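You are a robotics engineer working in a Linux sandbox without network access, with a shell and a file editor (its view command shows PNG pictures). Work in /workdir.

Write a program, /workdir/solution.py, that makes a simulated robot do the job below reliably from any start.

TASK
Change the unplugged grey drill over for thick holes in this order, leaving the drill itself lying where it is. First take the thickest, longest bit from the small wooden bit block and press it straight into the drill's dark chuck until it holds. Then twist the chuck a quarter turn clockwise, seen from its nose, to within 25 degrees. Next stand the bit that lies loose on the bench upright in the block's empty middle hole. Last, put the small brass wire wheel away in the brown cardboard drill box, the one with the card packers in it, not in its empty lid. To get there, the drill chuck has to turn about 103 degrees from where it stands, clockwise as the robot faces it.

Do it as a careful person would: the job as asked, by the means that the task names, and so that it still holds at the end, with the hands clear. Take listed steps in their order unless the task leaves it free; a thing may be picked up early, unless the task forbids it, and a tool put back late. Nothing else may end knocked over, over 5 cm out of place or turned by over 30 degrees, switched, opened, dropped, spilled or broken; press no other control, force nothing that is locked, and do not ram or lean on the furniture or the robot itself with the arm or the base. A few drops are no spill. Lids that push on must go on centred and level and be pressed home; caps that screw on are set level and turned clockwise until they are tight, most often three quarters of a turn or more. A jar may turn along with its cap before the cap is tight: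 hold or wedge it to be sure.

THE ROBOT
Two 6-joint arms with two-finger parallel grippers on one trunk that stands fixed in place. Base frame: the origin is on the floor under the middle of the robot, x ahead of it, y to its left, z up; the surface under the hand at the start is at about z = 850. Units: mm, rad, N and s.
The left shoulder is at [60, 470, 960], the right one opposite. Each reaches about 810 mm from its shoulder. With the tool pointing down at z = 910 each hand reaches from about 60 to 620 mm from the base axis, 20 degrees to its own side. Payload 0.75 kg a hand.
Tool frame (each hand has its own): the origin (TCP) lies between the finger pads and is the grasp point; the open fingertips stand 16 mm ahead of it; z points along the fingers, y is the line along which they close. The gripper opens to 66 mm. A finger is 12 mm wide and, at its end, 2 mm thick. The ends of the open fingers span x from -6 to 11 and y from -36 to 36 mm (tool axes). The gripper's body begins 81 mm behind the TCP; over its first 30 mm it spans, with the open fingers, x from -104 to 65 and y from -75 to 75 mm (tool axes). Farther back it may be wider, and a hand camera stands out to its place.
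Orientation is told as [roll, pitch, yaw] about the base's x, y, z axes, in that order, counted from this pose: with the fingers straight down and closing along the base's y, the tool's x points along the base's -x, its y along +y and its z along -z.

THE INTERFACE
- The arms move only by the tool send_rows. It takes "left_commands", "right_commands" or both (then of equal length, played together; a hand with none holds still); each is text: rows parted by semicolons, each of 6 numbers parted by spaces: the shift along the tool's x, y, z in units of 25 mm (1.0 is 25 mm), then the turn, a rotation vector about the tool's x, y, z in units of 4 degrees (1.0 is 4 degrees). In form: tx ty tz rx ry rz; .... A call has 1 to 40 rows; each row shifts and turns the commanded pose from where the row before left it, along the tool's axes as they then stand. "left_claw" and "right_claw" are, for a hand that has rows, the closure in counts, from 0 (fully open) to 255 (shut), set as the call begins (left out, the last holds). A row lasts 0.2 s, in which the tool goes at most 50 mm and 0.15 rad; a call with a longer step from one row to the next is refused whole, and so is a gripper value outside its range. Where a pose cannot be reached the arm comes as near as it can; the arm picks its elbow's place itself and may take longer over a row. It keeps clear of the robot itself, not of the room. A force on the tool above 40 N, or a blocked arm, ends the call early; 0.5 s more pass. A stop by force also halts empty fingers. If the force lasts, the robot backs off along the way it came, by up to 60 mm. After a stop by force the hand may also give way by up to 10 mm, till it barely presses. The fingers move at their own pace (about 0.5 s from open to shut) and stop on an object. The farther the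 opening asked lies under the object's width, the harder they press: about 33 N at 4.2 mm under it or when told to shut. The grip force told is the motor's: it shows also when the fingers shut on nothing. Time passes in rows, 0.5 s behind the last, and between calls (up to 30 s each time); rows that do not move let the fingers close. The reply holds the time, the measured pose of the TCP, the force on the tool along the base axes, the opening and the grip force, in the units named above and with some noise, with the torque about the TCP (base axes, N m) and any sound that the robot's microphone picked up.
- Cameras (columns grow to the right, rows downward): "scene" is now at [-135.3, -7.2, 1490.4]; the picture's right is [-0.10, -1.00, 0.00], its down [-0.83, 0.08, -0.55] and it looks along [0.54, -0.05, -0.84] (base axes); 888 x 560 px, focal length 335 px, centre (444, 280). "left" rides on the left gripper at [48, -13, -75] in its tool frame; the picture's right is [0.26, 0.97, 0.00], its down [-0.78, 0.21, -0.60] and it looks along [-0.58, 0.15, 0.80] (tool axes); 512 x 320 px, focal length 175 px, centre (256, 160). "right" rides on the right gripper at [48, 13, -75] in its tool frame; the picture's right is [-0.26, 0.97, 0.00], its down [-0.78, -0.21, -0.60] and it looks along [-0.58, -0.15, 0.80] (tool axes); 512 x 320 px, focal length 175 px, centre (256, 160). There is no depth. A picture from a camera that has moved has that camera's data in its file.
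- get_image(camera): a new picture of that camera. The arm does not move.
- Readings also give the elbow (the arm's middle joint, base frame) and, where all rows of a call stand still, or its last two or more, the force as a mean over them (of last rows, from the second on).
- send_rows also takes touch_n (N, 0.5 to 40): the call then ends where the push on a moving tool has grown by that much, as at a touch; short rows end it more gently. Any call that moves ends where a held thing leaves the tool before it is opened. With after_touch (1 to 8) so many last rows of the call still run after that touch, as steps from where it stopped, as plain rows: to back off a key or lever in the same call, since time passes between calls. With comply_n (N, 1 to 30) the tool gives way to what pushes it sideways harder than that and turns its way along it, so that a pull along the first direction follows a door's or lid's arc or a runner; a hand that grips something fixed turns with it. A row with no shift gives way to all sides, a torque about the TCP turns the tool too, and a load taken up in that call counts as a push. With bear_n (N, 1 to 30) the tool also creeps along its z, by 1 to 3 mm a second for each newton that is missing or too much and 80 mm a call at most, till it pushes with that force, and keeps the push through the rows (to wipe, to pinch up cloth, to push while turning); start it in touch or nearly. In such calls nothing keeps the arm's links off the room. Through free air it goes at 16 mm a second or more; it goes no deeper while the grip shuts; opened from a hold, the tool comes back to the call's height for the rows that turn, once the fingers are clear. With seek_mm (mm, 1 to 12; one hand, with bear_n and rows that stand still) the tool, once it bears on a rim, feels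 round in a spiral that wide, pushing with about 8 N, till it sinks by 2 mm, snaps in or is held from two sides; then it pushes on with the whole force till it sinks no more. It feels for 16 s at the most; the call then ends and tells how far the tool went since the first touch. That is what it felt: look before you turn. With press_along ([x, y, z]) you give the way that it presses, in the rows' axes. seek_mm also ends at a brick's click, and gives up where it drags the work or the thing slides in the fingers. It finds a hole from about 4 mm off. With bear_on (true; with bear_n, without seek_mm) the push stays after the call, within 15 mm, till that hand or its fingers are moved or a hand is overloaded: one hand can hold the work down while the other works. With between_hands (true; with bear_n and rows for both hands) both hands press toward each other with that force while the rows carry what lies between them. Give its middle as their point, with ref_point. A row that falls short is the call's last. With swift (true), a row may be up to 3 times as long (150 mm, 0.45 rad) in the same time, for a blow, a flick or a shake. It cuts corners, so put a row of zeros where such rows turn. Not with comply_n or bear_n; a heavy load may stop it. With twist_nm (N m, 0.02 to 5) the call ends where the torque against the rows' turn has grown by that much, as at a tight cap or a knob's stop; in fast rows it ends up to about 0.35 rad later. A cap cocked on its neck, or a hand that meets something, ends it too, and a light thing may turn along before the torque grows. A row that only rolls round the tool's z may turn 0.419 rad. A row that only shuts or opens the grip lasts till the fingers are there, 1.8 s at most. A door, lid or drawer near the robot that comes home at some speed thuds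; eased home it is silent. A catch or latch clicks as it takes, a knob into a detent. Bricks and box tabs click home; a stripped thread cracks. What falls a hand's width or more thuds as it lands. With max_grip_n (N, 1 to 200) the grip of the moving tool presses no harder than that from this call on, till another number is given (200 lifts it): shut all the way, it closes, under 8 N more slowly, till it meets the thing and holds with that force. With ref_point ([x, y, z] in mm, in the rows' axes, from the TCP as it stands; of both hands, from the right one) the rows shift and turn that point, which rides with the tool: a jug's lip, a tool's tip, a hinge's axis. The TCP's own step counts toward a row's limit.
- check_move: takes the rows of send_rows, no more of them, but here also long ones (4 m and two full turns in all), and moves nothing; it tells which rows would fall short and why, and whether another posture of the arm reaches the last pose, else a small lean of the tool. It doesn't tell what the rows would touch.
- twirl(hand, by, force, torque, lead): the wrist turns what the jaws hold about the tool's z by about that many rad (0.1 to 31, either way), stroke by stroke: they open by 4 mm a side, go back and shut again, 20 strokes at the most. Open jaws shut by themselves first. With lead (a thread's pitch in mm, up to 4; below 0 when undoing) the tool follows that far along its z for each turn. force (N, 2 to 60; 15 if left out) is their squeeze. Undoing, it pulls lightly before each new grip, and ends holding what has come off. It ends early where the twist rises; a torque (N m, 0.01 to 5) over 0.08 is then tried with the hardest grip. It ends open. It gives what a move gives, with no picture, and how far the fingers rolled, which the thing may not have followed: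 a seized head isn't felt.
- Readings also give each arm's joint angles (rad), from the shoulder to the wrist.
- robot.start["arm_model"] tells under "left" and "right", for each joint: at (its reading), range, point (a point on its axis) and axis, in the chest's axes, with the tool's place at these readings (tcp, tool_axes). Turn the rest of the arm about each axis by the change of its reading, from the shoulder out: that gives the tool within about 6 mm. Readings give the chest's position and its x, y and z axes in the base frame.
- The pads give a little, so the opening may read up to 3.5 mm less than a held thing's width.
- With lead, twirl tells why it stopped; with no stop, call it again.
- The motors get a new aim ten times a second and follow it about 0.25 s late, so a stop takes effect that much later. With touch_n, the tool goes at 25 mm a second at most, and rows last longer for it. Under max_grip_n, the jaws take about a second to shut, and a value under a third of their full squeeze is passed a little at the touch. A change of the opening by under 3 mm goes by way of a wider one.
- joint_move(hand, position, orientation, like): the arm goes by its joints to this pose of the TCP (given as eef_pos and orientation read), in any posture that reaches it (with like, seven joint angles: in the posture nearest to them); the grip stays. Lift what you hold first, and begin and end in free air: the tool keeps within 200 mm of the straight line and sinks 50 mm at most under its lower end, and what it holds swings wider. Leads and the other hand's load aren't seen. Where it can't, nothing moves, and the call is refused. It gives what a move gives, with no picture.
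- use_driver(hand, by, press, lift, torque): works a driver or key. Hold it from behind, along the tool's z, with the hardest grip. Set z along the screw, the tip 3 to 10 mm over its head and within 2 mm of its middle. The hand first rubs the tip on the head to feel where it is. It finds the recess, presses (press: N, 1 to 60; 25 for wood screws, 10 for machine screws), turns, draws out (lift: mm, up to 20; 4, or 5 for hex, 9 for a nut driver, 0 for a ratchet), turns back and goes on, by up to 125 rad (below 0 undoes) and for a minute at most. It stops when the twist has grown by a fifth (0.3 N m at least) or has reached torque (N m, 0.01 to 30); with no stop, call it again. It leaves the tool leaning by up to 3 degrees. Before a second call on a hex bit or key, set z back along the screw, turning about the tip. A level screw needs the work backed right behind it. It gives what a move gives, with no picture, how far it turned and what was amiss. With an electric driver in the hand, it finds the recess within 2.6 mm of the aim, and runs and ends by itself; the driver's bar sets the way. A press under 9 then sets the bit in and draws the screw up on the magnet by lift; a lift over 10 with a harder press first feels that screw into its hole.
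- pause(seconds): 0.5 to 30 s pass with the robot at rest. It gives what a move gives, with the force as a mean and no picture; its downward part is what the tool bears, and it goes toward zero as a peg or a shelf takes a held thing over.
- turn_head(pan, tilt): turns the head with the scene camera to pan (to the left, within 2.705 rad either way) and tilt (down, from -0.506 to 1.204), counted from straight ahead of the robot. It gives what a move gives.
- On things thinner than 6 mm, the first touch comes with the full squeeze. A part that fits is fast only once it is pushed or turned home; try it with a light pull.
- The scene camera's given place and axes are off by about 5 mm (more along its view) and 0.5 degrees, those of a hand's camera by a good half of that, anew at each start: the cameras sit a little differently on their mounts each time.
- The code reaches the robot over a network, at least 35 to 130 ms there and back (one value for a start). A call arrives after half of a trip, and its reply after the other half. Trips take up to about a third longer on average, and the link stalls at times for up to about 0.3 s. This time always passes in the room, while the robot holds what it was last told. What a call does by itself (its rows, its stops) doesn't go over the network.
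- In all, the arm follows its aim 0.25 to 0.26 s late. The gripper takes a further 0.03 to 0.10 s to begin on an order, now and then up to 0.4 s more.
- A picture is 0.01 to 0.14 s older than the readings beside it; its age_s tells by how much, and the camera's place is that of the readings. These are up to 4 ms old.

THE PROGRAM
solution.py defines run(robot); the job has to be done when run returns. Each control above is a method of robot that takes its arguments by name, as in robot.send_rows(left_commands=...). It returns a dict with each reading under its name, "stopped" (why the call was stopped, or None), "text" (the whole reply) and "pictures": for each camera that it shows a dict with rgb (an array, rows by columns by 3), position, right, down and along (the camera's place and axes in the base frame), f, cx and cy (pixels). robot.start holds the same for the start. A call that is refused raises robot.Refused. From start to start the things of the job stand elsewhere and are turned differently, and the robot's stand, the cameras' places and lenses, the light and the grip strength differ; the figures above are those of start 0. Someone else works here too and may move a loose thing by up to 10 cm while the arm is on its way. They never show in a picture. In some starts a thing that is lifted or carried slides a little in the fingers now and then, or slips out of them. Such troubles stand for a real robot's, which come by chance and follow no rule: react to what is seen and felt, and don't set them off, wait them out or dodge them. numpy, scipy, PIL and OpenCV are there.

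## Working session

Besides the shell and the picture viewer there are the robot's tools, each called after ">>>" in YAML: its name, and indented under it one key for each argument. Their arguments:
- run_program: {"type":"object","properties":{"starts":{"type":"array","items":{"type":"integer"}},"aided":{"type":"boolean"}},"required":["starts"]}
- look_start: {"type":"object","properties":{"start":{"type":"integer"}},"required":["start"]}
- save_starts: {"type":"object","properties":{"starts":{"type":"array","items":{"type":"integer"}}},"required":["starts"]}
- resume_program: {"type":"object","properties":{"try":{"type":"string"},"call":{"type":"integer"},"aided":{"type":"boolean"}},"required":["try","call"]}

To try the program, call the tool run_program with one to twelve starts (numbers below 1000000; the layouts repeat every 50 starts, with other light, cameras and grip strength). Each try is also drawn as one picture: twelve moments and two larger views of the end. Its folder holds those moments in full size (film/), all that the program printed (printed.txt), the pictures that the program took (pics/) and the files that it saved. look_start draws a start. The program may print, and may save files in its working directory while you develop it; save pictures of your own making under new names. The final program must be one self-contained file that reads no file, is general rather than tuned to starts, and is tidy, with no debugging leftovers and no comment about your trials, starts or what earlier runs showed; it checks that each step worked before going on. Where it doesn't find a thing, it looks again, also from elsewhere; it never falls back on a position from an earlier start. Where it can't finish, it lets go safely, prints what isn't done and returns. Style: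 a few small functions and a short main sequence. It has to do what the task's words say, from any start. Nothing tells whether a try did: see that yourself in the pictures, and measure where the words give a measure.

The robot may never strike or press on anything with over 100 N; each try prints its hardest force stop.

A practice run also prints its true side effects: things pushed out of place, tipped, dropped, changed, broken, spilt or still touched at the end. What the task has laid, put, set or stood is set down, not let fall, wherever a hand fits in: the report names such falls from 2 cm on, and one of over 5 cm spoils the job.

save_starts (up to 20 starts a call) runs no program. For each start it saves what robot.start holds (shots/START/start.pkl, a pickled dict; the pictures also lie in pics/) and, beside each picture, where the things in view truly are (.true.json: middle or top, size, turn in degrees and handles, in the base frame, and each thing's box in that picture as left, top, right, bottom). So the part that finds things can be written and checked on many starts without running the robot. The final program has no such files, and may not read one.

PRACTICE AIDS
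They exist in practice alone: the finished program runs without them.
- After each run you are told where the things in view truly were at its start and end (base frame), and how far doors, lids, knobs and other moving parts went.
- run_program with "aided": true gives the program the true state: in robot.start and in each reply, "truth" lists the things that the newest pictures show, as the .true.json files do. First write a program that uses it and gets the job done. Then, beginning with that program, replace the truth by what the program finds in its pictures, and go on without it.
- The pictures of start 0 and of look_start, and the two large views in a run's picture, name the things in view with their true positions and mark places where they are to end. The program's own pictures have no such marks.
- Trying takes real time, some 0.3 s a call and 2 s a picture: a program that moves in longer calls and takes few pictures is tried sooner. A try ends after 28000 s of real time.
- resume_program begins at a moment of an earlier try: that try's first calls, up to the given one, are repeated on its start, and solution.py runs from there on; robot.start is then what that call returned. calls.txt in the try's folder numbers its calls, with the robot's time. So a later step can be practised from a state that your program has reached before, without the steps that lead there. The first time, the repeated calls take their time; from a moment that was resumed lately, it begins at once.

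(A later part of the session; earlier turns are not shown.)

```bash
cd /workdir && cat src/50_job.py src/90_main.py
```

```text
# --------------------------------------------------------------------- job

PADS = np.array([2.7, 0, 4])  # the middle of the finger pads
FINGERTIPS = np.array([0.8, 0, 13])
HOLE_DEPTH, CHUCK_DEPTH = 22, 13
TWIST = 93 * DEG
SEATS = {THICK_BIT: (DRILL, ahead(np.eye(4), CHUCK_DEPTH)), LOOSE_BIT: (BLOCK, ahead(REVERSED, HOLE_DEPTH))}


def bit_hold(point, slant, reach):
    """A bit through this point of the tool, its shank slanted from the fingers toward the camera."""
    shank = turn(Y, slant * DEG) @ Z
    return pose(axes_from(shank, -Z), point + reach * shank)


def take(room, arm, part, views, holds, width):
    """Picks up a part by the best of these holds, each a cost and the part's pose in the tool frame."""
    opening, options = width + 16, []
    for cost, hold in holds:
        goal = room.places[part] @ inv(hold)
        options.append((cost, arm, [ahead(goal, -APPROACH), ahead(goal, -20), goal, shifted(goal, 40 * Z)], hold))
    _, way, hold = room.choose(options, opening, but=part)
    arm.grip(opening)
    room.travel(arm, way[0])
    if not room.confirm(part, [*views, room.look(arm)], (0.5, 0.5, 0.5, 0.01, 0.01, 0), FAINT):
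        raise Trouble(f"the {part.name} is no longer where it was")
    goal = room.places[part] @ inv(hold)
    arm.move(ahead(goal, -6))
    arm.settle(goal, FINGERTIPS, 0.7, 6)
    if not width - 4 < arm.grip(0) < width:
        raise Trouble(f"the fingers missed the {part.name}")
    arm.held, arm.hold = part, pose(axes_from(hold[:3, 2], -Z), hold[:3, 3])
    del room.places[part]
    arm.move(shifted(arm.tool(), 40 * Z), 5)


def set_down(room, arm, spots):
    """Lays what the hand holds on its side at the best of these spots."""
    part, opening, options = arm.held, min(arm.width + 18, 66), []
    points = np.concatenate(arm.hand(opening)[:2] + arm.load())
    for spot, yaw, pitch in product(spots, range(0, 360, 15), (0, 20, -20)):
        goal = pose(turn(Z, yaw * DEG) @ turn(Y, pitch * DEG) @ part.rests[-1][1], spot) @ inv(arm.hold)
        goal[2, 3] += spot[2] - apply(goal, points)[:, 2].min()
        tools = [shifted(goal, 100 * Z), shifted(goal, 50 * Z), goal, ahead(goal, -APPROACH)]
        options.append((abs(pitch - 5) / 10 + room.chance.random(), arm, tools))
    _, (above, _, goal, _) = room.choose(options, opening)
    room.travel(arm, above)
    arm.move(shifted(goal, 6 * Z))
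    arm.settle(goal, PADS, 1, 3)
    if norm(arm.gap(goal, PADS)) > 8:
        raise Trouble(f"something is in the way of the {part.name}")
    room.places[part] = goal @ arm.hold
    arm.grip(opening)
    arm.withdraw()


def take_lying_bit(room, part):
    views = room.locate(part, room.right, 170)
    room.places[part] = right_way_round(part, room.places[part], views)
    holds = [(slant / 8, bit_hold(FINGERTIPS, slant, reach)) for slant, reach in ((50, 56), (50, 50), (60, 50), (70, 45))]
    take(room, room.right, part, views, holds, 2 * part.radius)


def standing(bit, block, x, views):
    """How clearly a bit is seen to stand in the hole at this x of the block, and its pose."""
    place = fit(bit, ahead(block @ shifted(REVERSED, x * X), HOLE_DEPTH), views, (0.3, 0.3, 0.3, 0.02, 0.02, 0))
    return clearness(bit, place, views), place


def take_thick_bit(room):
    """Takes the thick bit from the block, at the other end from the thin one, or else from the bench."""
    views = room.locate(BLOCK, room.right, 230, 3)
    room.places[BLOCK] = max(room.places[BLOCK], ahead(room.places[BLOCK], 0, np.pi), key=lambda block:
                             standing(THICK_BIT, block, 42, views)[0] + standing(THIN_BIT, block, -42, views)[0])
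    score, place = standing(THICK_BIT, room.places[BLOCK], 42, views)
    if score < FAINT:
        return take_lying_bit(room, THICK_BIT)
    room.places[THICK_BIT] = place
    room.map_cord()
    holds = [(cost, ahead(bit_hold(PADS, 50, reach), 0, spin * DEG))
             for reach, cost in ((55, 0), (70, 2), (85, 4)) for spin in range(0, 360, 10)]
    take(room, room.right, THICK_BIT, views, holds, 8)


def take_wheel(room, views):
    """Takes the wheel by its shank if that points up, else by its rim, slanted so that it can be laid down."""
    spins = np.arange(0, 360, 20) * DEG
    if room.places[WHEEL][2, 2] < -0.5:
        holds = [(slant / 20, ahead(bit_hold(PADS, slant, 30), 0, spin)) for slant in (15, 35) for spin in spins]
        return take(room, room.left, WHEEL, views, holds, 6)
    holds = [(cost, pose(turn(Y, slant * DEG), PADS) @ ahead(REVERSED, 0, spin))
             for slant, cost in ((-60, 2), (-42, 0), (45, 0), (60, 2)) for spin in spins]
    take(room, room.left, WHEEL, views, holds, 50)


def in_box(room, part):
    return BOX in room.places and all(np.abs((inv(room.places[BOX]) @ room.places[part])[:2, 3]) < (100, 120))


def gauge(room):
    """Measures with both hands' cameras just how the bit sits in the right hand."""
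    arm = room.right
    arm.relax()
    views, shank = [room.look(arm)], ahead(arm.tool() @ arm.hold, -5)
    axis, point = shank[:3, 2], shank[:3, 3]
    sight = axes_from(axis, views[0].place - point)[:, 0]
    views += room.inspect(room.left, point, 130, 2, 2 * [sight, -sight, axis, -axis], (25, 40, 55))
    riding = [view.riding(arm) for view in views]
    for spread in (5, 2, 8, 0.04, 0.1, 0), (1, 1, 2, 0.02, 0.02, 0):
        arm.hold = fit(arm.held, arm.hold, riding, spread)
    if clearness(arm.held, arm.hold, riding) < CLEAR:
        raise Trouble(f"the {arm.held.name} is not to be made out in the hand")
    return views


def check_hold(arm, views):
    """Raises if the views show that the bit has slid since it was gauged; else tells how it sits."""
    riding = [view.riding(arm) for view in views]
    now = fit(arm.held, arm.hold, riding, (0.5, 1, 4, 0.015, 0.01, 0))
    if max(norm(view.project(now[:3, 3]) - view.project(arm.hold[:3, 3])) for view in riding) > 3.5:
        raise Trouble(f"the {arm.held.name} has slid in the fingers")
    return now


def check_seated(room, part):
    """Makes sure by sight that a bit sits at full depth in its holder."""
    holder, seat = SEATS[part]
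    room.places[part] = room.places[holder] @ seat
    for _ in range(3):
        views = room.inspect(room.right, apply(room.places[part], -28 * Z), 190)
        if not room.confirm(holder, views):
            del room.places[part]
            views = room.locate(holder, room.right, 230)
        room.places[part] = room.places[holder] @ seat
        if room.confirm(part, views, (0.5, 0.5, 2, 0.025, 0.025, 0), FAINT):
            return
    room.seated.remove(part)
    raise Trouble(f"the {part.name} does not sit in the {holder.name}")


def at_mouth(arm, mouth, spin, depth, forward, lean=20):
    """The tool pose for a bit that leans to the x side of a hole's mouth, by the leading point of its end."""
    leading = mouth @ pose(turn(Y, -lean * DEG), (forward, 0, depth))
    return leading @ pose(turn(Z, spin), -arm.held.radius * X) @ inv(arm.hold)


def dip(arm, mouth, spin):
    """Dips the edge of the leaning bit into a hole and draws it to the side, which centres it."""
    arm.settle(at_mouth(arm, mouth, spin, -2, 1.5), arm.hold[:3, 3], 0.6, 10)
    for depth, forward in (1.8, 1.5), (2.2, 3), (2.6, 5), (3, 6.5), (4.5, 6.5):
        arm.settle(at_mouth(arm, mouth, spin, depth, forward), arm.hold[:3, 3], 0.8, 2)


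def press_home(room, roll):
    """Presses the bit straight in, ever harder till it snaps, the left camera watching that the drill stays."""
    arm, tip, chuck = room.right, room.right.hold[:3, 3], room.places[DRILL]
    depth = force = 0
    while force < (20 if depth > 5 else 6) and depth < CHUCK_DEPTH + 8:
        seen = room.confirm(DRILL, [room.look(room.left)], (0.2, 2, 3, 0.01, 0.003, 0))
        if "snap" in room.sounds or not seen or (inv(chuck) @ room.places[DRILL])[2, 3] > 6:
            break
        before, depth = depth, apply(inv(chuck) @ arm.tool(), tip)[2]
        force += 1.5 if depth < before + 0.7 else 0.3
        arm.press(ahead(chuck, depth + 2, roll) @ inv(arm.hold), tip, force * chuck[:3, 2])
    if "snap" not in room.sounds:
        raise Trouble("the thick bit did not go home in the chuck")


def insert_thick_bit(room):
    """Finds the chuck's mouth with the bit in the right hand, presses it home and lets go."""
    arm = room.right
    views = room.locate(DRILL, room.left, 240)
    room.park(room.left)
    stops = (-35, 15), (3, 6), (5, 4, 0), (CHUCK_DEPTH, 4, 0)
    _, way, roll = room.choose([((roll - 0.5) ** 2, arm, [at_mouth(arm, room.places[DRILL], roll, *stop) for stop in stops], roll)
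                                for roll in np.arange(0, 50, 5) * DEG])
    room.travel(arm, way[0])
    room.places[DRILL] = fit(DRILL, room.places[DRILL], views + gauge(room), (1, 2, 2, 0.01, 0.01, 0))
    arm.move(at_mouth(arm, room.places[DRILL], roll, -10, 1.5))
    arm.relax()
    close = [room.look(room.left), room.look(arm)]
    arm.hold, chuck = check_hold(arm, close), fit(NOSE, room.places[DRILL], close)
    if clearness(NOSE, chuck, close) < CLEAR:
        raise Trouble("the drill is no longer where it was")
    room.places[DRILL], room.sounds = chuck, ""
    dip(arm, chuck, roll)
    arm.move(at_mouth(arm, chuck, roll, 6, 5, 0), 6)
    press_home(room, roll)
    room.seated.add(THICK_BIT)
    arm.grip(28)
    room.park(room.left)
    arm.withdraw()


def chuck_grip(drill, roll, lean, camera):
    """The fingers across the chuck, rolled clockwise from above, the camera behind (1) or before it (-1)."""
    axes = turn(Z, roll * DEG) @ turn(Y, lean * DEG) @ axes_from(-X, camera * Z)
    return drill @ pose(axes, 28 * Z - axes @ (PADS + 3 * Z))


def plan_stroke(room):
    """The grip on the chuck and the angle of the longest handy stroke toward the whole twist."""
    rest, options = (TWIST - room.twisted) / DEG, []
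    for strokes, first, lean, camera in product(range(1, max(round(rest / 25), 1) + 1), range(-40, 30, 5), (5, 18, 30), (1, -1)):
        last = first + rest / strokes
        if last < 60:
            grips = [chuck_grip(room.places[DRILL], roll, lean, camera) for roll in np.linspace(first, last, 3)]
            tools = [ahead(grips[0], -APPROACH), *grips, ahead(grips[-1], -APPROACH)]
            options.append((2 * strokes + abs(first + last) / 100, room.right, tools, (first, lean, camera), (last - first) * DEG))
    return room.choose(options, 46)[2:]


def twist_stroke(room):
    arm = room.right
    grip, angle = plan_stroke(room)
    arm.grip(46)
    room.travel(arm, ahead(chuck_grip(room.places[DRILL], *grip), -APPROACH))
    if not room.confirm(DRILL, [room.look(arm)], (0.3, 3, 3, 0.03, 0.003, 0)):
        return check_seated(room, THICK_BIT)
    drill = room.places[DRILL]
    arm.move(ahead(chuck_grip(drill, *grip), -3))
    arm.settle(chuck_grip(drill, *grip), PADS, 1.2, 4)
    if not 28 < arm.grip(0, 8) < 37:
        raise Trouble("the fingers missed the chuck")
    start = arm.tool()
    arc = np.array([about(drill[:3, 3], turn(drill[:3, 2], part)) @ start for part in span(0, angle, 0.05)[1:]])
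    try:
        arm.follow(arm.joints(arc))
    finally:
        room.twisted += rotvec(arm.tool() @ inv(start)) @ drill[:3, 2]
    arm.grip(46)
    arm.withdraw()


def find_hole(room, corner, spin):
    """Feels for the block's middle hole with the bit leaning to one corner of it, and tells where its mouth is."""
    arm = room.right
    for aside in 0, 1.2, -1.2:
        mouth = ahead(REVERSED, 0, corner) @ pose(np.eye(3), aside * Y)
        arm.move(at_mouth(arm, room.places[BLOCK] @ mouth, spin, -9, 1.5))
        arm.settle(at_mouth(arm, room.places[BLOCK] @ mouth, spin, -6, 1.5), arm.hold[:3, 3], 1.5, 4)
        views = [room.look(arm)]
        check_hold(arm, views)
        if not room.confirm(BLOCK, views, (1.5, 1.5, 0.1, 0.001, 0.001, 0.02)):
            raise Trouble("the block is no longer where it was")
        mouth = room.places[BLOCK] @ mouth
        dip(arm, mouth, spin)
        if arm.gap(at_mouth(arm, mouth, spin, 3, 6.5), arm.hold[:3, 3])[2] > 0:
            return mouth
    raise Trouble("the loose bit does not find the hole")


def insert_loose_bit(room):
    """Brings the bit in the right hand to the bottom of the middle hole and lets go."""
    arm = room.right
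    shown = [(z / 50, arm, [ahead(pose(LYING, (room.front + x, y, BENCH + z)), 0, 30 * DEG) @ inv(arm.hold)])
             for x, y, z in product((120, 160), (-200, -140, -80), (50, 90, 130))]
    room.travel(arm, room.choose(shown)[1][0])
    gauge(room)
    room.park(room.left)
    room.locate(BLOCK, arm, 230)
    options = []
    for corner, spin in product(np.arange(0, 360, 15) * DEG, repeat=2):
        mouth = ahead(room.places[BLOCK] @ REVERSED, 0, corner)
        tools = [at_mouth(arm, mouth, spin, *stop) for stop in ((-35, 0), (4, 6), (HOLE_DEPTH - 3, 6.5, 0))]
        off_corner, off_crosswise = np.cos(2 * corner), np.cos(spin)  # the fingers hold the bit stiffly only crosswise
        options.append((5 * off_corner ** 2 + 6 * abs(off_crosswise), arm, [*tools, ahead(tools[-1], -APPROACH)], corner, spin))
    _, tools, corner, spin = room.choose(options, 20)
    room.travel(arm, tools[0])
    mouth = find_hole(room, corner, spin)
    for depth in 9, HOLE_DEPTH - 3:
        goal = at_mouth(arm, mouth, spin, depth, 6.5, 0)
        arm.move(goal, 6)
        arm.settle(goal, arm.hold[:3, 3], 2, 3)
        if arm.gap(goal, arm.hold[:3, 3])[2] < -4:
            raise Trouble("the loose bit does not sink into the hole")
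    room.seated.add(LOOSE_BIT)
    arm.grip(20)
    arm.withdraw()


# ------------------------------------------------------------------- steps

def look_round(room):
    """look over the bench"""
    views = room.survey()
    for part in DRILL, BLOCK, LOOSE_BIT, WHEEL, BOX:
        room.search(part, views, candidates(part, views))
    room.map_clutter()
    room.map_cord()


def chuck_thick_bit(room):
    """press the thick bit into the chuck"""
    if THICK_BIT not in room.seated:
        if room.right.held is not THICK_BIT:
            take_thick_bit(room)
        insert_thick_bit(room)
    check_seated(room, THICK_BIT)


def twist_chuck(room):
    """twist the chuck a quarter turn"""
    for _ in range(8):
        if room.twisted > TWIST - 6 * DEG:
            return check_seated(room, THICK_BIT)
        twist_stroke(room)
    raise Trouble("the chuck does not turn")


def stand_loose_bit(room):
    """stand the loose bit in the block's middle hole"""
    if LOOSE_BIT not in room.seated:
        if room.right.held is not LOOSE_BIT:
            take_lying_bit(room, LOOSE_BIT)
        insert_loose_bit(room)
    check_seated(room, LOOSE_BIT)
    room.park(room.right)


def box_wheel(room):
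    """put the wire wheel in the drill box"""
    arm = room.left
    if arm.held is not WHEEL:
        views = room.locate(WHEEL, arm)
        if in_box(room, WHEEL):
            return
        take_wheel(room, views)
    room.locate(BOX, arm, 280)
    box = room.places[BOX]
    set_down(room, arm, [apply(box, (-np.sign(box[0, 0]) * x, y, -71)) for x in (28, 45) for y in (-30, 0, 30)])
    room.locate(WHEEL, arm)
    if not in_box(room, WHEEL):
        raise Trouble("the wire wheel is not in the box")


def clear_hands(room):
    """get the hands clear"""
    for arm in room.arms:
        back_off(room, arm)
        if arm.held:
            set_down(room, arm, room.chance.choice(room.bare[room.bare[:, 0] > room.front + 100], 25))
        room.park(arm)


def back_off(room, arm):
    """Frees a hand from whatever it touches. What it still holds it keeps; what it lost is sought under it."""
    if arm.held and arm.width < 2:
        place, (height, axes, _) = arm.tool() @ arm.hold, arm.held.rests[-1]
        room.places[arm.held] = pose(turn(Z, np.arctan2(*place[1::-1, 2])) @ axes, (*place[:2, 3], BENCH + height))
        arm.grip(20)
    if arm.tool()[2, 3] > BENCH + 120:
        return
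    if not arm.held:
        arm.grip(min(arm.width + 20, 66))
        arm.withdraw()
        return
    if arm.held in SEATS:
        arm.move(ahead(arm.tool() @ arm.hold, -20) @ inv(arm.hold), 4)
    arm.move(shifted(arm.tool(), 30 * Z))


def attempt(step, room, times=6):
    for count in range(times):
        try:
            for arm in room.arms if count else ():
                back_off(room, arm)
            step(room)
            room.before = room.scene()
            return True
        except Trouble as trouble:
            print(f"Trying to {step.__doc__}: {trouble}")
    return False


def run(robot):
    room = Room(robot)
    steps = [look_round, chuck_thick_bit, twist_chuck, stand_loose_bit, box_wheel]
    while steps and attempt(steps[0], room):
        steps.pop(0)
    if not attempt(clear_hands, room):
        steps.append(clear_hands)
    print("Not done: " + "; ".join(step.__doc__ for step in steps) if steps else "The job is done.")
```

```bash
cd /workdir && cat src/20_view.py src/30_parts.py
```

```text
# ----------------------------------------------------------------- cameras

def proper(axes):
    return Rotation.from_matrix(axes).as_matrix()


def camera_pose(picture):
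    axes = np.column_stack([picture["right"], picture["down"], picture["along"]])
    return pose(proper(axes), picture["position"])


def blur(image, sigma):
    return cv2.GaussianBlur(image, None, sigma)


def sample(image, pixels, method=cv2.INTER_LINEAR):
    """The image at these pixels, which come in rows and columns; zero outside of it."""
    return cv2.remap(image, np.float32(pixels), None, method)


class View:
    """A picture with the pose of its camera."""

    def __init__(self, picture, arm=None):
        self.rgb, self.arm, self.f = np.asarray(picture["rgb"]), arm, picture["f"]
        self.lens = np.array([[self.f, 0, picture["cx"] - 0.5], [0, self.f, picture["cy"] - 0.5], Z])
        self.pose = self.told = camera_pose(picture)
        self.q = arm.read_joints(self.told @ inv(arm.mount)) if arm else None
        self.matches, self.hands = None, {}

    @property
    def place(self):
        return self.pose[:3, 3]

    def project(self, points):
        seen = (np.asarray(points) - self.place) @ self.pose[:3, :3] @ self.lens.T
        return np.where(seen[..., 2:] > 5, seen[..., :2] / np.maximum(seen[..., 2:], 5), -1e3)

    def hit(self, pixels, height=BENCH):
        """Where the rays through these pixels reach the given height."""
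        rays = np.insert(np.asarray(pixels, float), 2, 1, axis=-1) @ (self.pose[:3, :3] @ inv(self.lens)).T
        return self.place + rays * (height - self.place[2]) / rays[..., 2:]

    def from_above(self, image, height=BENCH):
        """The image laid onto a level plane, one pixel to a millimetre: columns are x, rows y."""
        plane = np.column_stack([X, Y, np.append(AREA_CORNER, height) - self.place])
        warp = self.lens @ self.pose[:3, :3].T @ plane
        flat = cv2.warpPerspective(image, warp, AREA_SIZE, flags=cv2.INTER_LINEAR | cv2.WARP_INVERSE_MAP)
        rows, columns = np.ogrid[:AREA_SIZE[1], :AREA_SIZE[0]]
        flat[warp[2, 0] * columns + warp[2, 1] * rows + warp[2, 2] <= 0] = 0
        return flat

    def riding(self, arm):
        """This view as seen from that arm's tool frame."""
        view = copy(self)
        view.free, view.pose = self.free, inv(arm.tool(self.hands[arm][0])) @ self.pose
        return view

    def cover(self, pieces):
        """The pixels that these convex pieces take up."""
        mask = np.zeros(self.rgb.shape[:2], np.uint8)
        for piece in pieces:
            ahead = piece[(piece - self.place) @ self.pose[:3, 2] > 5]
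            if len(ahead):
                cv2.fillConvexPoly(mask, cv2.convexHull(np.int32(self.project(ahead).round())), 1)
        return mask

    @cached_property
    def free(self):
        """One where the robot does not hide the room, else zero."""
        hidden = self.cover(piece for arm, state in self.hands.items()
                            for piece in arm.pieces(*state)[:4 if arm is self.arm else None])
        return np.float32(cv2.erode(1 - hidden, np.ones((7, 7)), borderValue=0))

    @property
    @lru_cache(16)
    def shades(self):
        """Lightness and two colour differences, scaled so that edges count alike in all three."""
        red, green, blue = cv2.split(np.sqrt(np.float32(self.rgb) + 4))
        return cv2.merge([green, 4 * (red - green), 3 * (green - blue)])

    @property
    @lru_cache(16)
    def tints(self):
        """How olive, light, steely and edgy each pixel is, the bench being zero."""
        red, green, blue = cv2.split(blur(np.float32(self.rgb), 0.6))
        edges = norm(np.hypot(*np.gradient(blur(self.shades, 0.6), axis=(0, 1))))
        tints = cv2.merge([25 * (green - (red + blue) / 2) / (red + 15), 2 * np.log(green + 10),
                           8 * (1.08 * green - red) / (blur(red, 8) + 15), 2 * edges / (blur(edges, 4) + 0.2)])
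        return tints - np.median(tints[red > 1.4 * blue + 6], axis=0)

    def grain(self):
        """Features of the bench's surface: their places, pixels and descriptors."""
        red, blue = self.rgb[..., 0].astype(float), self.rgb[..., 2]
        brown = cv2.morphologyEx(np.uint8(red > 1.4 * blue + 6), cv2.MORPH_CLOSE, np.ones((3, 3)))
        mask = cv2.erode(self.from_above(brown), np.ones((9, 9)))
        grey = self.from_above(cv2.cvtColor(self.rgb, cv2.COLOR_RGB2GRAY))
        keys, descriptors = cv2.SIFT_create(contrastThreshold=0.01).detectAndCompute(grey, mask)
        places = np.array([[*(key.pt + AREA_CORNER), BENCH] for key in keys]).reshape(-1, 3)
        return places, self.project(places), descriptors


class Rig:
    """Both arms and the scene camera, calibrated against each other."""

    SCENE_SPREAD = np.repeat([5, 0.01], 3)
    ARM_SPREAD = np.repeat([4, 0.01, 0.015, 0.06, 3, 0.005], 3)

    def __init__(self, robot):
        self.robot, self.sounds = robot, ""
        self.arms = self.left, self.right = Arm(robot, "left", self.call), Arm(robot, "right", self.call)
        self.errors = np.zeros(42)
        self.views = []
        self.reference = self.reference_grain = None

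    def call(self, control, **arguments):
        """Works a control, and notes the readings and sounds in its reply."""
        try:
            reply = getattr(self.robot, control)(**arguments)
        except self.robot.Refused as refusal:
            raise Trouble(refusal) from None
        for arm in self.arms:
            if arm.name + "_eef_pos" in reply:
                arm.note(reply)
        self.sounds += reply.get("heard", "")
        return reply

    def scene(self):
        view = View(self.call("get_image", camera="scene")["pictures"]["scene"])
        if self.reference is None:
            self.reference, self.reference_grain = view, view.grain()
        view.pose = self.reference.pose
        self.keep(view)
        return view

    def look(self, arm):
        self.call("pause", seconds=0.5)
        view = View(self.call("get_image", camera=arm.name)["pictures"][arm.name], arm)
        arm.q, view.pose = view.q, arm.tool(view.q) @ arm.eye()
        self.keep(view)
        if self.match(view):
            self.calibrate()
        return view

    def keep(self, view):
        view.hands = {arm: (arm.q, arm.width) for arm in self.arms}
        self.views.append(view)

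    def match(self, view):
        """Pairs the bench's grain in a hand's picture with that in the scene picture."""
        places, pixels, descriptors = view.grain()
        known_places, known_pixels, known = self.reference_grain
        if len(places) < 20:
            return False
        pairs = np.array([(a.queryIdx, a.trainIdx) for a, b in cv2.BFMatcher().knnMatch(descriptors, known, k=2)
                          if a.distance < 0.8 * b.distance
                          and norm(places[a.queryIdx] - known_places[a.trainIdx]) < 120])
        if len(pairs) < 20:
            return False
        agree = cv2.findHomography(places[pairs[:, 0], :2], known_places[pairs[:, 1], :2], cv2.RANSAC, 1.5)[1]
        pairs = pairs[agree.ravel() > 0]
        if len(pairs) < 20:
            return False
        pairs = pairs[::len(pairs) // 150 + 1]
        view.matches = pixels[pairs[:, 0]], known_pixels[pairs[:, 1]]
        return True

    def assume(self, errors):
        """Places all views by these errors, which count in units of their usual spread."""
        scene = errors[:6] * self.SCENE_SPREAD
        for view in self.views:
            if view.arm is None:
                view.pose = self.reference.told @ pose(turn(scene[3:]), scene[:3])
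        for arm, own in (self.left, errors[6:24]), (self.right, errors[24:]):
            arm.errors = own * self.ARM_SPREAD
            views = [view for view in self.views if view.arm is arm]
            if views:
                for view, camera in zip(views, arm.tool(np.array([view.q for view in views])) @ arm.eye()):
                    view.pose = camera

    def calibrate(self):
        def misfit(errors):
            self.assume(errors)
            gaps = [errors]
            for view in self.views:
                if view.matches:
                    seen = view.hit(view.matches[0])
                    blur = np.hypot(0.4, 0.2 * norm(seen - view.place) ** 2 / (view.place[2] - BENCH) / view.f)
                    gap = (seen - self.reference.hit(view.matches[1]))[:, :2] / blur[:, None]
                    gaps.append((gap / (1 + gap ** 2) ** 0.25).ravel())
            return np.concatenate(gaps)

        self.errors = least_squares(misfit, self.errors, method="lm", ftol=1e-4, max_nfev=1500).x
        self.assume(self.errors)


# ------------------------------------------------------------------- parts

OLIVE, LIGHT, STEELY, EDGY = range(4)
FAINT, CLEAR, STARK = 0.14, 0.22, 0.35  # grades of clearness: the less is known of a place, the more is asked
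LYING, LEANING = axes_from(X, Z), axes_from(heading(0, 28 * DEG), Z)
REVERSED = pose(turn(X, np.pi), 0)


def clue(tint, start, end, reach):
    """Seen from above, there is more of this tint along a line than at some reach from it."""
    line = np.linspace(start, end, 6)
    return tint, line, line + reach


def ring_clue(tint, radius, other, squash=1.0, part=(0, 330)):
    ring = heading(np.linspace(*part, 12) * DEG)[:, :2] * (squash, 1)
    return tint, radius * ring, other * ring


class Part:
    """A thing to be found.

    shapes: groups of convex pieces; the edge of each group shows in a picture.
    rests: the ways it can rest, each as height, axes and clues.
    spread: how far it may be shifted and turned, in its own axes, from where the clues put it.
    fluff: convex pieces that take up room but show no edge.
    """

    def __init__(self, name, shapes, rests, spread, fluff=()):
        self.name, self.shapes, self.rests, self.spread = name, shapes, rests, np.array(spread)
        self.points = np.concatenate([piece for shape in (*shapes, fluff) for piece in shape])
        self.middle = (self.points.min(axis=0) + self.points.max(axis=0)) / 2


def bit(name, radius, length):
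    shank, flutes = lathe((0, 0.97 * radius), (-29, 0.97 * radius)), lathe((-29, 0.9 * radius), (3 - length, 0.9 * radius), (-length, 0.3))
    clues = [clue(STEELY, (-4, 0), (8 - length, 0), (0, side * (radius + 3))) for side in (1, -1)]
    clues += [clue(STEELY, (-6, -1), (-16, 1), (22, 0)), clue(STEELY, (6 - length, -1), (16 - length, 1), (-22, 0))]
    part = Part(name, [[shank, flutes]], [(radius, LYING, clues)], (0.3, 3, 4, 0.05, 0.003, 0))
    part.radius, part.length = radius, length
    return part


def hole(x, side):
    return brick((x - side / 2, x + side / 2), (-side / 2, side / 2), (0, 0))


THICK_BIT, LOOSE_BIT, THIN_BIT = bit("thick bit", 4, 106), bit("loose bit", 3, 94), bit("thin bit", 2, 82)
CHUCK = [lathe((0, 8.7), (6.5, 8.7)), lathe((6.5, 12.1), (15.5, 12.1)), lathe((15.5, 16.7), (43, 16.3))]
DRILL = Part(
    "drill",
    [[*CHUCK, lathe((43, 15), (49, 26.3), (60, 29.7), (110, 34), (200, 34))]],
    [(30, LYING, [*(clue(OLIVE, (56, 22 * side), (150, 27 * side), (0, 16 * side)) for side in (1, -1)),
                  *(clue(STEELY, (6, 2 * side), (38, 10 * side), (0, 16 * side)) for side in (1, -1)),
                  clue(LIGHT, (52, -10), (52, 10), (-16, 0)), clue(STEELY, (195, 0), (190, 85), (45, 0))])],
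    (6, 3, 6, 0.04, 0.07, 0))
NOSE = Part("chuck", [CHUCK, [lathe((0, 8.7), (0, 8.7))]], [], (1, 1, 1, 0.005, 0.005, 0))
BLOCK = Part(
    "bit block",
    [[brick((-60, 60), (-20, 20), (-30, 0), 6)], [brick((-60, 60), (-20, 20), (0, 0))], [hole(0, 7)],
     [lathe((0, 1.7), (60, 1.7)) - 42 * X]],
    [(30, np.eye(3), [*(clue(LIGHT, (-52, 14 * side), (52, 14 * side), (0, 16 * side)) for side in (1, -1)),
                      *(clue(LIGHT, (54 * side, -14), (54 * side, 14), (16 * side, 0)) for side in (1, -1)),
                      clue(OLIVE, (-52, -10), (52, -10), (0, 50))])],
    (4, 4, 0.5, 0.003, 0.003, 0.05))
WHEEL = Part(
    "wire wheel",
    [[lathe((3, 13.2), (3, 13.2))], [lathe((3, 13.3), (-4, 13.3)), lathe((-4, 3), (-44, 3))]],
    [(44, np.eye(3), [ring_clue(OLIVE, 19, 32, part=(0, 165)), ring_clue(OLIVE, 19, 32, part=(180, 345)),
                      ring_clue(OLIVE, 19, 5), ring_clue(STEELY, 7, 32)]),
     (23, LEANING, [*(clue(OLIVE, (-4, 16 * side), (4, 20 * side), (0, 15 * side)) for side in (1, -1)),
                    *(clue(STEELY, (-22, 0), (-38, 0), (0, 12 * side)) for side in (1, -1)),
                    ring_clue(OLIVE, 19, 60, squash=0.47)])],
    (3, 3, 2, 0.04, 0.02, 0), [lathe((-2, 24), (2, 24))])
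WALLS = np.array([point for point in brick((-104, 104), (-124, 124), (-74, 0), 8)
                  if abs(point[0]) == 104 or abs(point[1]) == 124])
BOX = Part(
    "drill box",
    [[WALLS[WALLS[:, 2] == 0]], [WALLS]],
    [(74, np.eye(3), [*(clue(EDGY, (-90, 124 * side), (90, 124 * side), (0, -10 * side)) for side in (1, -1)),
                      *(clue(EDGY, (104 * side, -110), (104 * side, 110), (-10 * side, 0)) for side in (1, -1))])],
    (3, 3, 1, 0.003, 0.003, 0.03), [brick((-104, 104), (-124, 124), (-74, -74))])


# ------------------------------------------------------------------ seeing

def chart(views, grid):
    """The tints at these points, from all views, the sharpest counting most."""
    total, weights = 0, 1e-6
    for view in views:
        pixels = view.project(grid)
        sharpness = view.f * (view.place - grid)[..., 2] / norm(view.place - grid) ** 2
        weight = (sample(view.free, pixels) * np.clip(sharpness, 0, 0.5) ** 2)[..., None]
        total, weights = total + weight * sample(view.tints, pixels), weights + weight
    return np.float32(total / weights)


def candidates(part, views, before=(), near=None, count=6):
    """The poses on the bench that best meet the part's clues, leaving out what was there before."""
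    found, pad = [], 125
    low, high = ((200, -570), (740, 570)) if near is None else (near[:2] - 170, near[:2] + 170)
    xs, ys = (np.arange(first - 2 * pad, last + 2 * pad, 2) for first, last in zip(low, high))
    for height, axes, clues in part.rests:
        grid = np.stack(np.meshgrid(xs, ys, BENCH + height), axis=-1)[:, :, 0]
        tints = (chart(views, grid) - chart(before, grid)).transpose(2, 0, 1).copy()
        grid = grid[pad:-pad, pad:-pad]
        windows = np.lib.stride_tricks.sliding_window_view(tints, grid.shape[:2], axis=(1, 2))
        for yaw in np.arange(0, 360, 4) * DEG:
            score = 1
            for tint, *lines in clues:
                more, less = np.int32(np.round(np.array(lines) @ turn(Z, yaw)[:2, :2].T / 2)) + pad
                contrast = sum(np.tanh(windows[tint, a[1], a[0]] - windows[tint, b[1], b[0]]) for a, b in zip(more, less))
                score = score * np.maximum(contrast / len(more), 0)
            best = np.unravel_index(score.argmax(), score.shape)
            found.append((score[best] ** (1 / len(clues)), pose(turn(Z, yaw) @ axes, grid[best])))
    kept = []
    for score, place in sorted(found, key=lambda entry: -entry[0]):
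        if all(norm((place - other)[:3, 3]) > 25 or norm(rotvec(place @ inv(other))) > 2.5 for _, other in kept):
            kept.append((score, place))
    return kept[:count]


def tumbles(part, place, eye):
    """Other poses of a fallen part that look much like this one from afar."""
    if part is WHEEL:
        spot = place[:3, 3] + (eye - place[:3, 3]) * (BENCH + 23 - place[2, 3]) / (eye[2] - place[2, 3])
        return pose(turn(Z, np.arange(0, 360, 15) * DEG) @ LEANING, spot)
    if part not in (THICK_BIT, LOOSE_BIT):
        return []
    ends = apply(place, [0 * Z, -part.length * Z])
    raised = [ends + (eye - ends) * (rise / (eye - ends)[:, 2])[:, None] for rise in product(range(0, 61, 12), repeat=2)]
    return [ahead(pose(axes_from(a - b, Z), (a + b) / 2), part.length / 2) for a, b in raised]


def outline(part, place, view):
    """Points of the part that make its edges in this view, and the edges' normals in the picture."""
    points, normals = [np.zeros((0, 3))], [np.zeros((0, 2))]
    for shape in part.shapes:
        rims = [rim(piece, place, view) for piece in shape]
        for own, (rim_points, rim_normals, _) in enumerate(rims):
            pixels, shown = view.project(apply(place, rim_points)), np.ones(len(rim_points), bool)
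            for other, (_, _, sides) in enumerate(rims):
                shown &= other == own or (pixels @ sides[:, :2].T + sides[:, 2]).max(axis=1) > 0.3
            points.append(rim_points[shown])
            normals.append(rim_normals[shown])
    return np.concatenate(points), np.concatenate(normals)


def rim(piece, place, view):
    """Points round a convex piece as the view has it, their normals, and the lines of its sides."""
    pixels = view.project(apply(place, piece))
    near = np.abs(pixels - view.lens[:2, 2]).max(axis=1) < 900
    if near.sum() < 4:
        return np.zeros((0, 3)), np.zeros((0, 2)), Z[None]
    corners = cv2.convexHull(np.float32(pixels[near]), returnPoints=False).ravel()
    corners = piece[near][[*corners, corners[0]]]
    pixels = view.project(apply(place, corners))
    lengths = norm(np.diff(pixels, axis=0)) + 1e-9
    normals = np.diff(pixels, axis=0)[:, ::-1] * (1, -1) / lengths[:, None]
    along = np.interp(np.arange(0.7, lengths.sum(), 2.5), [0, *lengths.cumsum()], np.arange(len(corners)))
    side = along.astype(int)
    points = corners[side] + (along - side)[:, None] * np.diff(corners, axis=0)[side]
    return points, normals[side], np.column_stack([normals, -(normals * pixels[1:]).sum(axis=1)])


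def varied(place, change):
    return place @ pose(turn(change[..., 3:]), change[..., :3])


ACROSS = np.arange(-20, 20.1, 0.25)


def profiles(part, place, view):
    """The picture's edge strength across each outline point, and how these points shift with the pose."""
    points, normals = outline(part, place, view)
    pixels = np.array([view.project(apply(other, points)) for other in varied(place, 1e-4 * np.eye(7, 6))])
    shifts = ((pixels[:6] - pixels[6]) * normals).sum(axis=-1).T / 1e-4
    lines = pixels[6][:, None] + ACROSS[:, None] * normals[:, None]
    if not len(lines):
        return np.zeros((0, len(ACROSS))), shifts
    sideways = normals[:, None, ::-1] * (1, -1)
    shades = sum(sample(view.shades, lines + step * sideways, cv2.INTER_CUBIC) for step in (-1.5, -0.5, 0.5, 1.5))
    free = sample(view.free, lines)
    slopes = ndimage.gaussian_filter1d(shades, 1.5, axis=1, order=1) * free[..., None]
    edges, reddening = norm(slopes), slopes[..., 1]
    outside = np.roll(ndimage.uniform_filter1d(edges, 12, axis=1), -11, axis=1)
    strength = (1.4 * edges + 0.6 * reddening) / (ndimage.gaussian_filter1d(edges, 6, axis=1) + 2 * outside + 0.6)
    shown = free[:, len(ACROSS) // 2] > 0.5
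    return np.where(free > 0.5, strength - 0.35, 0)[shown], shifts[shown]


def climb(score, best, scatter):
    """The peak of a rugged score near best: by drawing ever closer tries, then along each axis."""
    chance = np.random.default_rng(0)
    for _ in range(8):
        tries = chance.multivariate_normal(best, scatter, 300)
        steps = tries[np.argsort(-score(tries))[:25]] - best
        best, scatter = best + steps.mean(axis=0), 0.8 * steps.T @ steps / len(steps) + 0.2 * scatter
    for axis in np.eye(len(best)):
        tries = best + np.outer(np.linspace(-1.3, 1.3, 81) ** 3, axis)
        best = tries[score(tries).argmax()]
    return best


def fit(part, guess, views, spread=None):
    """The pose near the guess at which the part's outlines lie best on the edges in the views."""
    def score(tries):
        columns = np.clip((tries - change) * spread @ shifts.T * 4 + len(ACROSS) / 2, 0, len(ACROSS) - 1)
        return strength[np.arange(len(strength)), columns.astype(int)].sum(axis=1) - 0.5 * norm(tries) ** 2

    spread, change = part.spread if spread is None else np.array(spread), np.zeros(6)
    for softness, scatter in (8, 1), (3, 0.1), (1, 0.01):
        strength, shifts = map(np.concatenate, zip(*(profiles(part, varied(guess, change * spread), view) for view in views)))
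        strength = ndimage.gaussian_filter1d(strength, softness, axis=1)
        change = climb(score, change, scatter * np.eye(6))
    return varied(guess, change * spread)


def clearness(part, place, views):
    """How well the outlines lie on edges: near zero by chance, near one for a true pose."""
    strength = np.concatenate([profiles(part, place, view)[0][:, len(ACROSS) // 2] for view in views])
    return strength.sum() / (len(strength) + 5)


def right_way_round(part, place, views):
    """A bit's pose or its reverse: the one with the shank where the looks change less along the bit."""
    ends, unrest = (place, ahead(place, -part.length) @ REVERSED), np.zeros(2)
    for view in views:
        across = part.radius * unit(np.cross(place[:3, 2], place[:3, 3] - view.place))
        strips = [view.project(apply(end, span(-4 * Z, -26 * Z, 0.5)) + span(-across, across, 1)[:, None]) for end in ends]
        if all(sample(view.free, strip).min() > 0.5 for strip in strips):
            shades = np.array([sample(view.shades, strip) for strip in strips])
            unrest += norm(ndimage.gaussian_filter1d(shades, 4, axis=2, order=1)).mean(axis=(1, 2))
    if unrest.max() <= 1.2 * unrest.min():
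        raise Trouble(f"the ends of the {part.name} cannot be told apart")
    return ends[unrest.argmin()]
```

```bash
cd /workdir && cat src/40_room.py; cat tools/build.sh tools/o.sh; cat exp/e10.py exp/e11.py; ls lib tools exp
```

```text
# -------------------------------------------------------------------- room

class Room(Rig):
    """What is known of the things on the bench, and how the hands get about among them."""

    PARK = (250, 450, 0, 0, 0)
    SURVEY = [(330, 400, 0, 20, 0), (460, 380, -60, 0, 20), (480, 230, -170, 20, 0), (390, 80, -150, 15, 0),
              (290, 200, -110, -15, -15), (280, 50, -30, -10, 0), (330, 250, 30, 0, -20)]
    SIGHT = axes_from(Z - 0.15 * X, X)  # where a hand's camera sees past its fingers

    def __init__(self, robot):
        super().__init__(robot)
        self.places, self.seated, self.before = {}, set(), None
        self.bare = self.clutter = self.cord = np.zeros((0, 3))
        self.front = self.twisted = 0
        self.chance = np.random.default_rng(0)

    def other(self, arm):
        return self.left if arm is self.right else self.right

    def high_pose(self, arm, x, y, yaw, pitch, roll):
        """A pose well above the bench, mirrored for the right arm."""
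        side = 1 if arm is self.left else -1
        axes = Rotation.from_euler("xyz", [side * roll, pitch, side * yaw], degrees=True).as_matrix()
        return pose(axes @ Arm.FINGERS_DOWN, (x, side * y, BENCH + 225))

    def obstacles(self, arm, but=None):
        other = self.other(arm)
        things = self.points_of(set(self.places) - {but})
        load = [apply(other.tool(), piece) for piece in other.load()]
        return cKDTree(np.concatenate([self.clutter, self.cord, *things, *load, *other.pieces(other.q, other.width)]))

    def clearances(self, pieces, tools, obstacles):
        """How far each piece of a hand is from the obstacles and the bench, at each of these poses."""
        result = []
        for piece in pieces:
            points = piece @ tools[:, :3, :3].transpose(0, 2, 1) + tools[:, None, :3, 3]
            bench = np.maximum(points[..., 2] - BENCH, self.front - points[..., 0])
            result.append(np.minimum(obstacles.query(points, distance_upper_bound=50)[0], bench).min(axis=1))
        return np.array(result)

    def choose(self, options, opening=None, but=None):
        """Of options (cost, arm, poses, ...) the one that is cheapest, with reach and clearance counted in."""
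        obstacles = {arm: self.obstacles(arm, but) for arm in self.arms}
        ranked = []
        for cost, arm, tools, *rest in options:
            q = arm.joints(np.array(tools))
            slack = arm.slack(q).min()
            if slack > 0.02 and np.abs(np.diff(q, axis=0)).max(initial=0) < 1:
                strain = 3 * max(1 - slack / 0.3, 0) ** 2 + 0.1 * norm(q[0] - arm.q)
                ranked.append((cost + strain, arm, np.array(tools), *rest))
        least, best = 150, None
        for cost, arm, tools, *rest in sorted(ranked, key=lambda option: option[0]):
            if cost < least:
                pieces = arm.hand(opening or arm.width) + arm.load()
                cost += 10 * np.exp(-self.clearances(pieces, tools, obstacles[arm]).min(axis=1) / 6).sum()
            if cost < least:
                least, best = cost, (arm, tools, *rest)
        if best is None:
            raise Trouble("no pose is both within reach and clear")
        return best

    def travel(self, arm, goal):
        """Goes to the goal by the joints, the shoulder raised on the way as needed; if stopped, a little way back."""
        obstacles, pieces = self.obstacles(arm), arm.hand(arm.width) + arm.load()
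        start, end, up = arm.q, arm.joints(goal), -np.eye(6)[1]
        least, best = np.inf, None
        for first, last in sorted(product((0, 0.12, 0.25, 0.45), repeat=2), key=sum):
            path, cost = arm.path([start + first * up, end + last * up, end]), first + last
            if cost < least:
                cost += 5 * np.exp(-self.clearances(pieces, arm.tool(path), obstacles).min(axis=0)[:-1] / 10).sum()
            if cost < least:
                least, best = cost, path
        try:
            arm.follow(best)
        except Trouble:
            arm.follow(np.array([start, *best[:norm(best - arm.q).argmin()]])[:-4:-1])
            raise

    def park(self, arm):
        self.travel(arm, self.high_pose(arm, *self.PARK))

    def survey(self):
        """Looks over the whole bench with all three cameras."""
        for arm in self.arms:
            self.park(arm)
            arm.relax()
        self.call("turn_head", pan=0, tilt=0.9)
        views = [self.scene()]
        for arm in self.arms:
            for stop in self.SURVEY:
                arm.follow(arm.path([arm.joints(self.high_pose(arm, *stop))]))
                views.append(self.look(arm))
            self.park(arm)
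        if min(sum(view.arm is arm for view in self.views if view.matches) for arm in self.arms) < 4:
            raise Trouble("the bench's grain cannot be made out")
        self.bare = np.concatenate([view.hit(view.matches[0]) for view in self.views if view.matches])
        self.front = np.percentile(self.bare[:, 0], 0.3) - 20
        return views

    def points_of(self, parts):
        return [apply(place, part.points) for part, place in self.places.items() if part in parts]

    def remoteness(self, points, parts=()):
        """How far the points are, seen from above, from bare bench or from these parts."""
        return cKDTree(np.concatenate([self.bare, *self.points_of(parts)])[:, :2]).query(points[:, :2])[0]

    def map_clutter(self):
        """Takes whatever is far from both bare bench and known things to be tall clutter."""
        cells = brick((self.front + 50, 900), (-850, 850), (BENCH, BENCH + 200), 25)
        unknown = cells[self.remoteness(cells, self.places) > 75]
        self.clutter = cells[cKDTree(unknown).query(cells)[0] < 45]

    def map_cord(self):
        """Finds the cells of space that look like cord from every side."""
        grid = np.float32(np.mgrid[200:800:5, -600:400:5, BENCH + 5:BENCH + 200:5].transpose(1, 2, 3, 0))
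        thin = empty = 0
        for view in self.views:
            likeness = cv2.dilate(np.minimum(blur(view.tints[..., OLIVE], 0.7), view.tints[..., STEELY] + 0.3), None)
            narrow = likeness - cv2.morphologyEx(likeness, cv2.MORPH_OPEN, np.ones((17, 17)))
            pixels = view.project(grid.reshape(len(grid), -1, 3))
            empty = empty + sample(view.free * np.clip(2.5 * (1 - likeness), 0, 1), pixels)
            thin = thin + sample(view.free * (narrow > 0.7), pixels)
        cord = ((thin > 2.5) & (empty < 0.95)).reshape(grid.shape[:3])
        strands = ndimage.label(ndimage.binary_dilation(cord), np.ones((3, 3, 3)))[0]
        cord = grid[cord & (np.bincount(strands[cord], minlength=strands.max() + 1) > 60)[strands]]
        things = cKDTree(np.concatenate([self.clutter, *self.points_of(self.places)]))
        self.cord = cord[(things.query(cord)[0] > 10) & (self.remoteness(cord, [DRILL]) < 60)]

    def inspect(self, arm, point, distance, count=2, taken=(), elevations=(50, 65, 80)):
        """Looks at a point from several sides, other than those already taken."""
        views, taken = [], list(taken)
        for _ in range(count):
            options = []
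            for azimuth, elevation, spin in product(range(0, 360, 30), elevations, range(10, 360, 45)):
                side = heading(azimuth * DEG, elevation * DEG)
                axes = axes_from(-side, heading(spin * DEG)) @ self.SIGHT.T
                alike = sum(np.exp(-3 * norm(side - other) ** 2) for other in taken)
                options.append((2 * alike + 0.2 * self.chance.random(), arm, [pose(axes, point + distance * side - axes @ arm.mount[:3, 3])]))
            self.travel(arm, self.choose(options)[1][0])
            views.append(self.look(arm))
            taken.append(unit(views[-1].place - point))
        return views

    def search(self, part, views, guesses, spread=None):
        """Notes the part at the place that these views show best, of guesses that come with a score."""
        self.places.pop(part, None)
        others = cKDTree(np.concatenate([self.clutter, *self.points_of(self.places)]))
        most = 0.45 * CLEAR
        for score, guess in guesses:
            if score > most and self.remoteness(apply(guess, part.points), [BOX]).min() < 40:
                place = fit(part, guess, views, spread)
                score *= clearness(part, place, views)
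                if score > most and np.median(others.query(apply(place, part.points))[0]) > 3:
                    most, self.places[part] = score, place
        return part in self.places

    def search_near(self, part, views):
        """Looks for the part round its last place, be it moved or fallen."""
        last = self.places[part]
        spot = apply(last, part.middle)
        if self.search(part, views, candidates(part, views, near=spot)) and self.confirm(part, views):
            return
        fallen = [(0.7, guess) for guess in tumbles(part, last, self.reference.place)]
        fallen += [(score, guess) for view in views for score, place in candidates(part, [view], near=spot)
                   for guess in tumbles(part, place, view.place)]
        self.search(part, views, fallen, (4, 4, 6, 0.07, 0.06, 0))

    def confirm(self, part, views, spread=None, least=CLEAR):
        """Refines the part's place, and tells whether the views, the last of them too, show it there."""
        place = fit(part, self.places[part], views, spread)
        seen = min(clearness(part, place, views), 1.5 * clearness(part, place, views[-1:])) > least
        if seen:
            self.places[part] = place
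        return seen

    def locate(self, part, arm, distance=190, count=2):
        """Finds the part from close by: near where it was last, else where the scene has changed, else anywhere."""
        for attempt in range(6):
            if attempt in (2, 4):
                views, before = ([self.overview()], [self.before]) if attempt == 2 else (self.survey(), [])
                self.search(part, views, candidates(part, views, before))
            if part in self.places:
                views = self.inspect(arm, apply(self.places[part], part.middle), distance, count)
                if self.confirm(part, views):
                    return views
                if attempt % 2 == 0:
                    self.search_near(part, views)
        raise Trouble(f"the {part.name} is nowhere to be seen")

    def overview(self):
        for arm in self.arms:
            self.park(arm)
        return self.scene()

#!/bin/bash
# build.sh [exp/x.py] : program (+ experiment) + tracing;  build.sh final : program alone
cd /workdir; cat src/[0-9]*.py > lib/core.py
if [ "$1" = final ]; then cp lib/core.py solution.py; else cat lib/core.py $1 exp/trace.py > solution.py; fi; python3 -m py_compile solution.py
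#!/bin/bash
# o.sh RUN [from to] : compact trace
sed -e 's/np.float64//g' -e 's/^\[ *\([0-9]*\) *\([0-9]*\) cpu *[0-9]* v[0-9]*\]/\1/' -e 's/  */ /g' -e 's/\[ /[/g' -e 's/ \]/]/g' -e 's/\( 99\)\{4,\}/ ../' /workdir/runs/$1/out.txt | awk -v a=${2:-0} -v b=${3:-9999} '{if($1+0>0)n=$1+0; if(n>=a&&n<=b)print}' | cut -c1-150


def main(rec):
    from rec import layout
    print("layout",layout(rec))
    real_run(rec)
real_run=run
LIMIT=5000


def main(rec):
    from rec import layout
    print("layout",layout(rec))
    room=Room(rec)
    attempt(look_round,room) and attempt(chuck_thick_bit,room,3) and attempt(twist_chuck,room,2)
LIMIT=2000
exp:
common.py
e1.py
e10.py
e11.py
e2.py
e3.py
e4.py
e5.py
e6.py
e7.py
e8.py
e9.py
trace.py

lib:
__pycache__
core.py
dev0.py
devtrace.py
ed.py
kin.py
layouts.pkl
off.py
rec.py

tools:
ba0.py
build.sh
clear.py
find.py
fit0.py
fit1.py
grid.py
hole.py
mock.py
mont.py
o.sh
press.py
resid.py
rows.py
seefit.py
seepress.py
stiff.py
summ.py
t1.py
t2.py
track.py
twist.py
```

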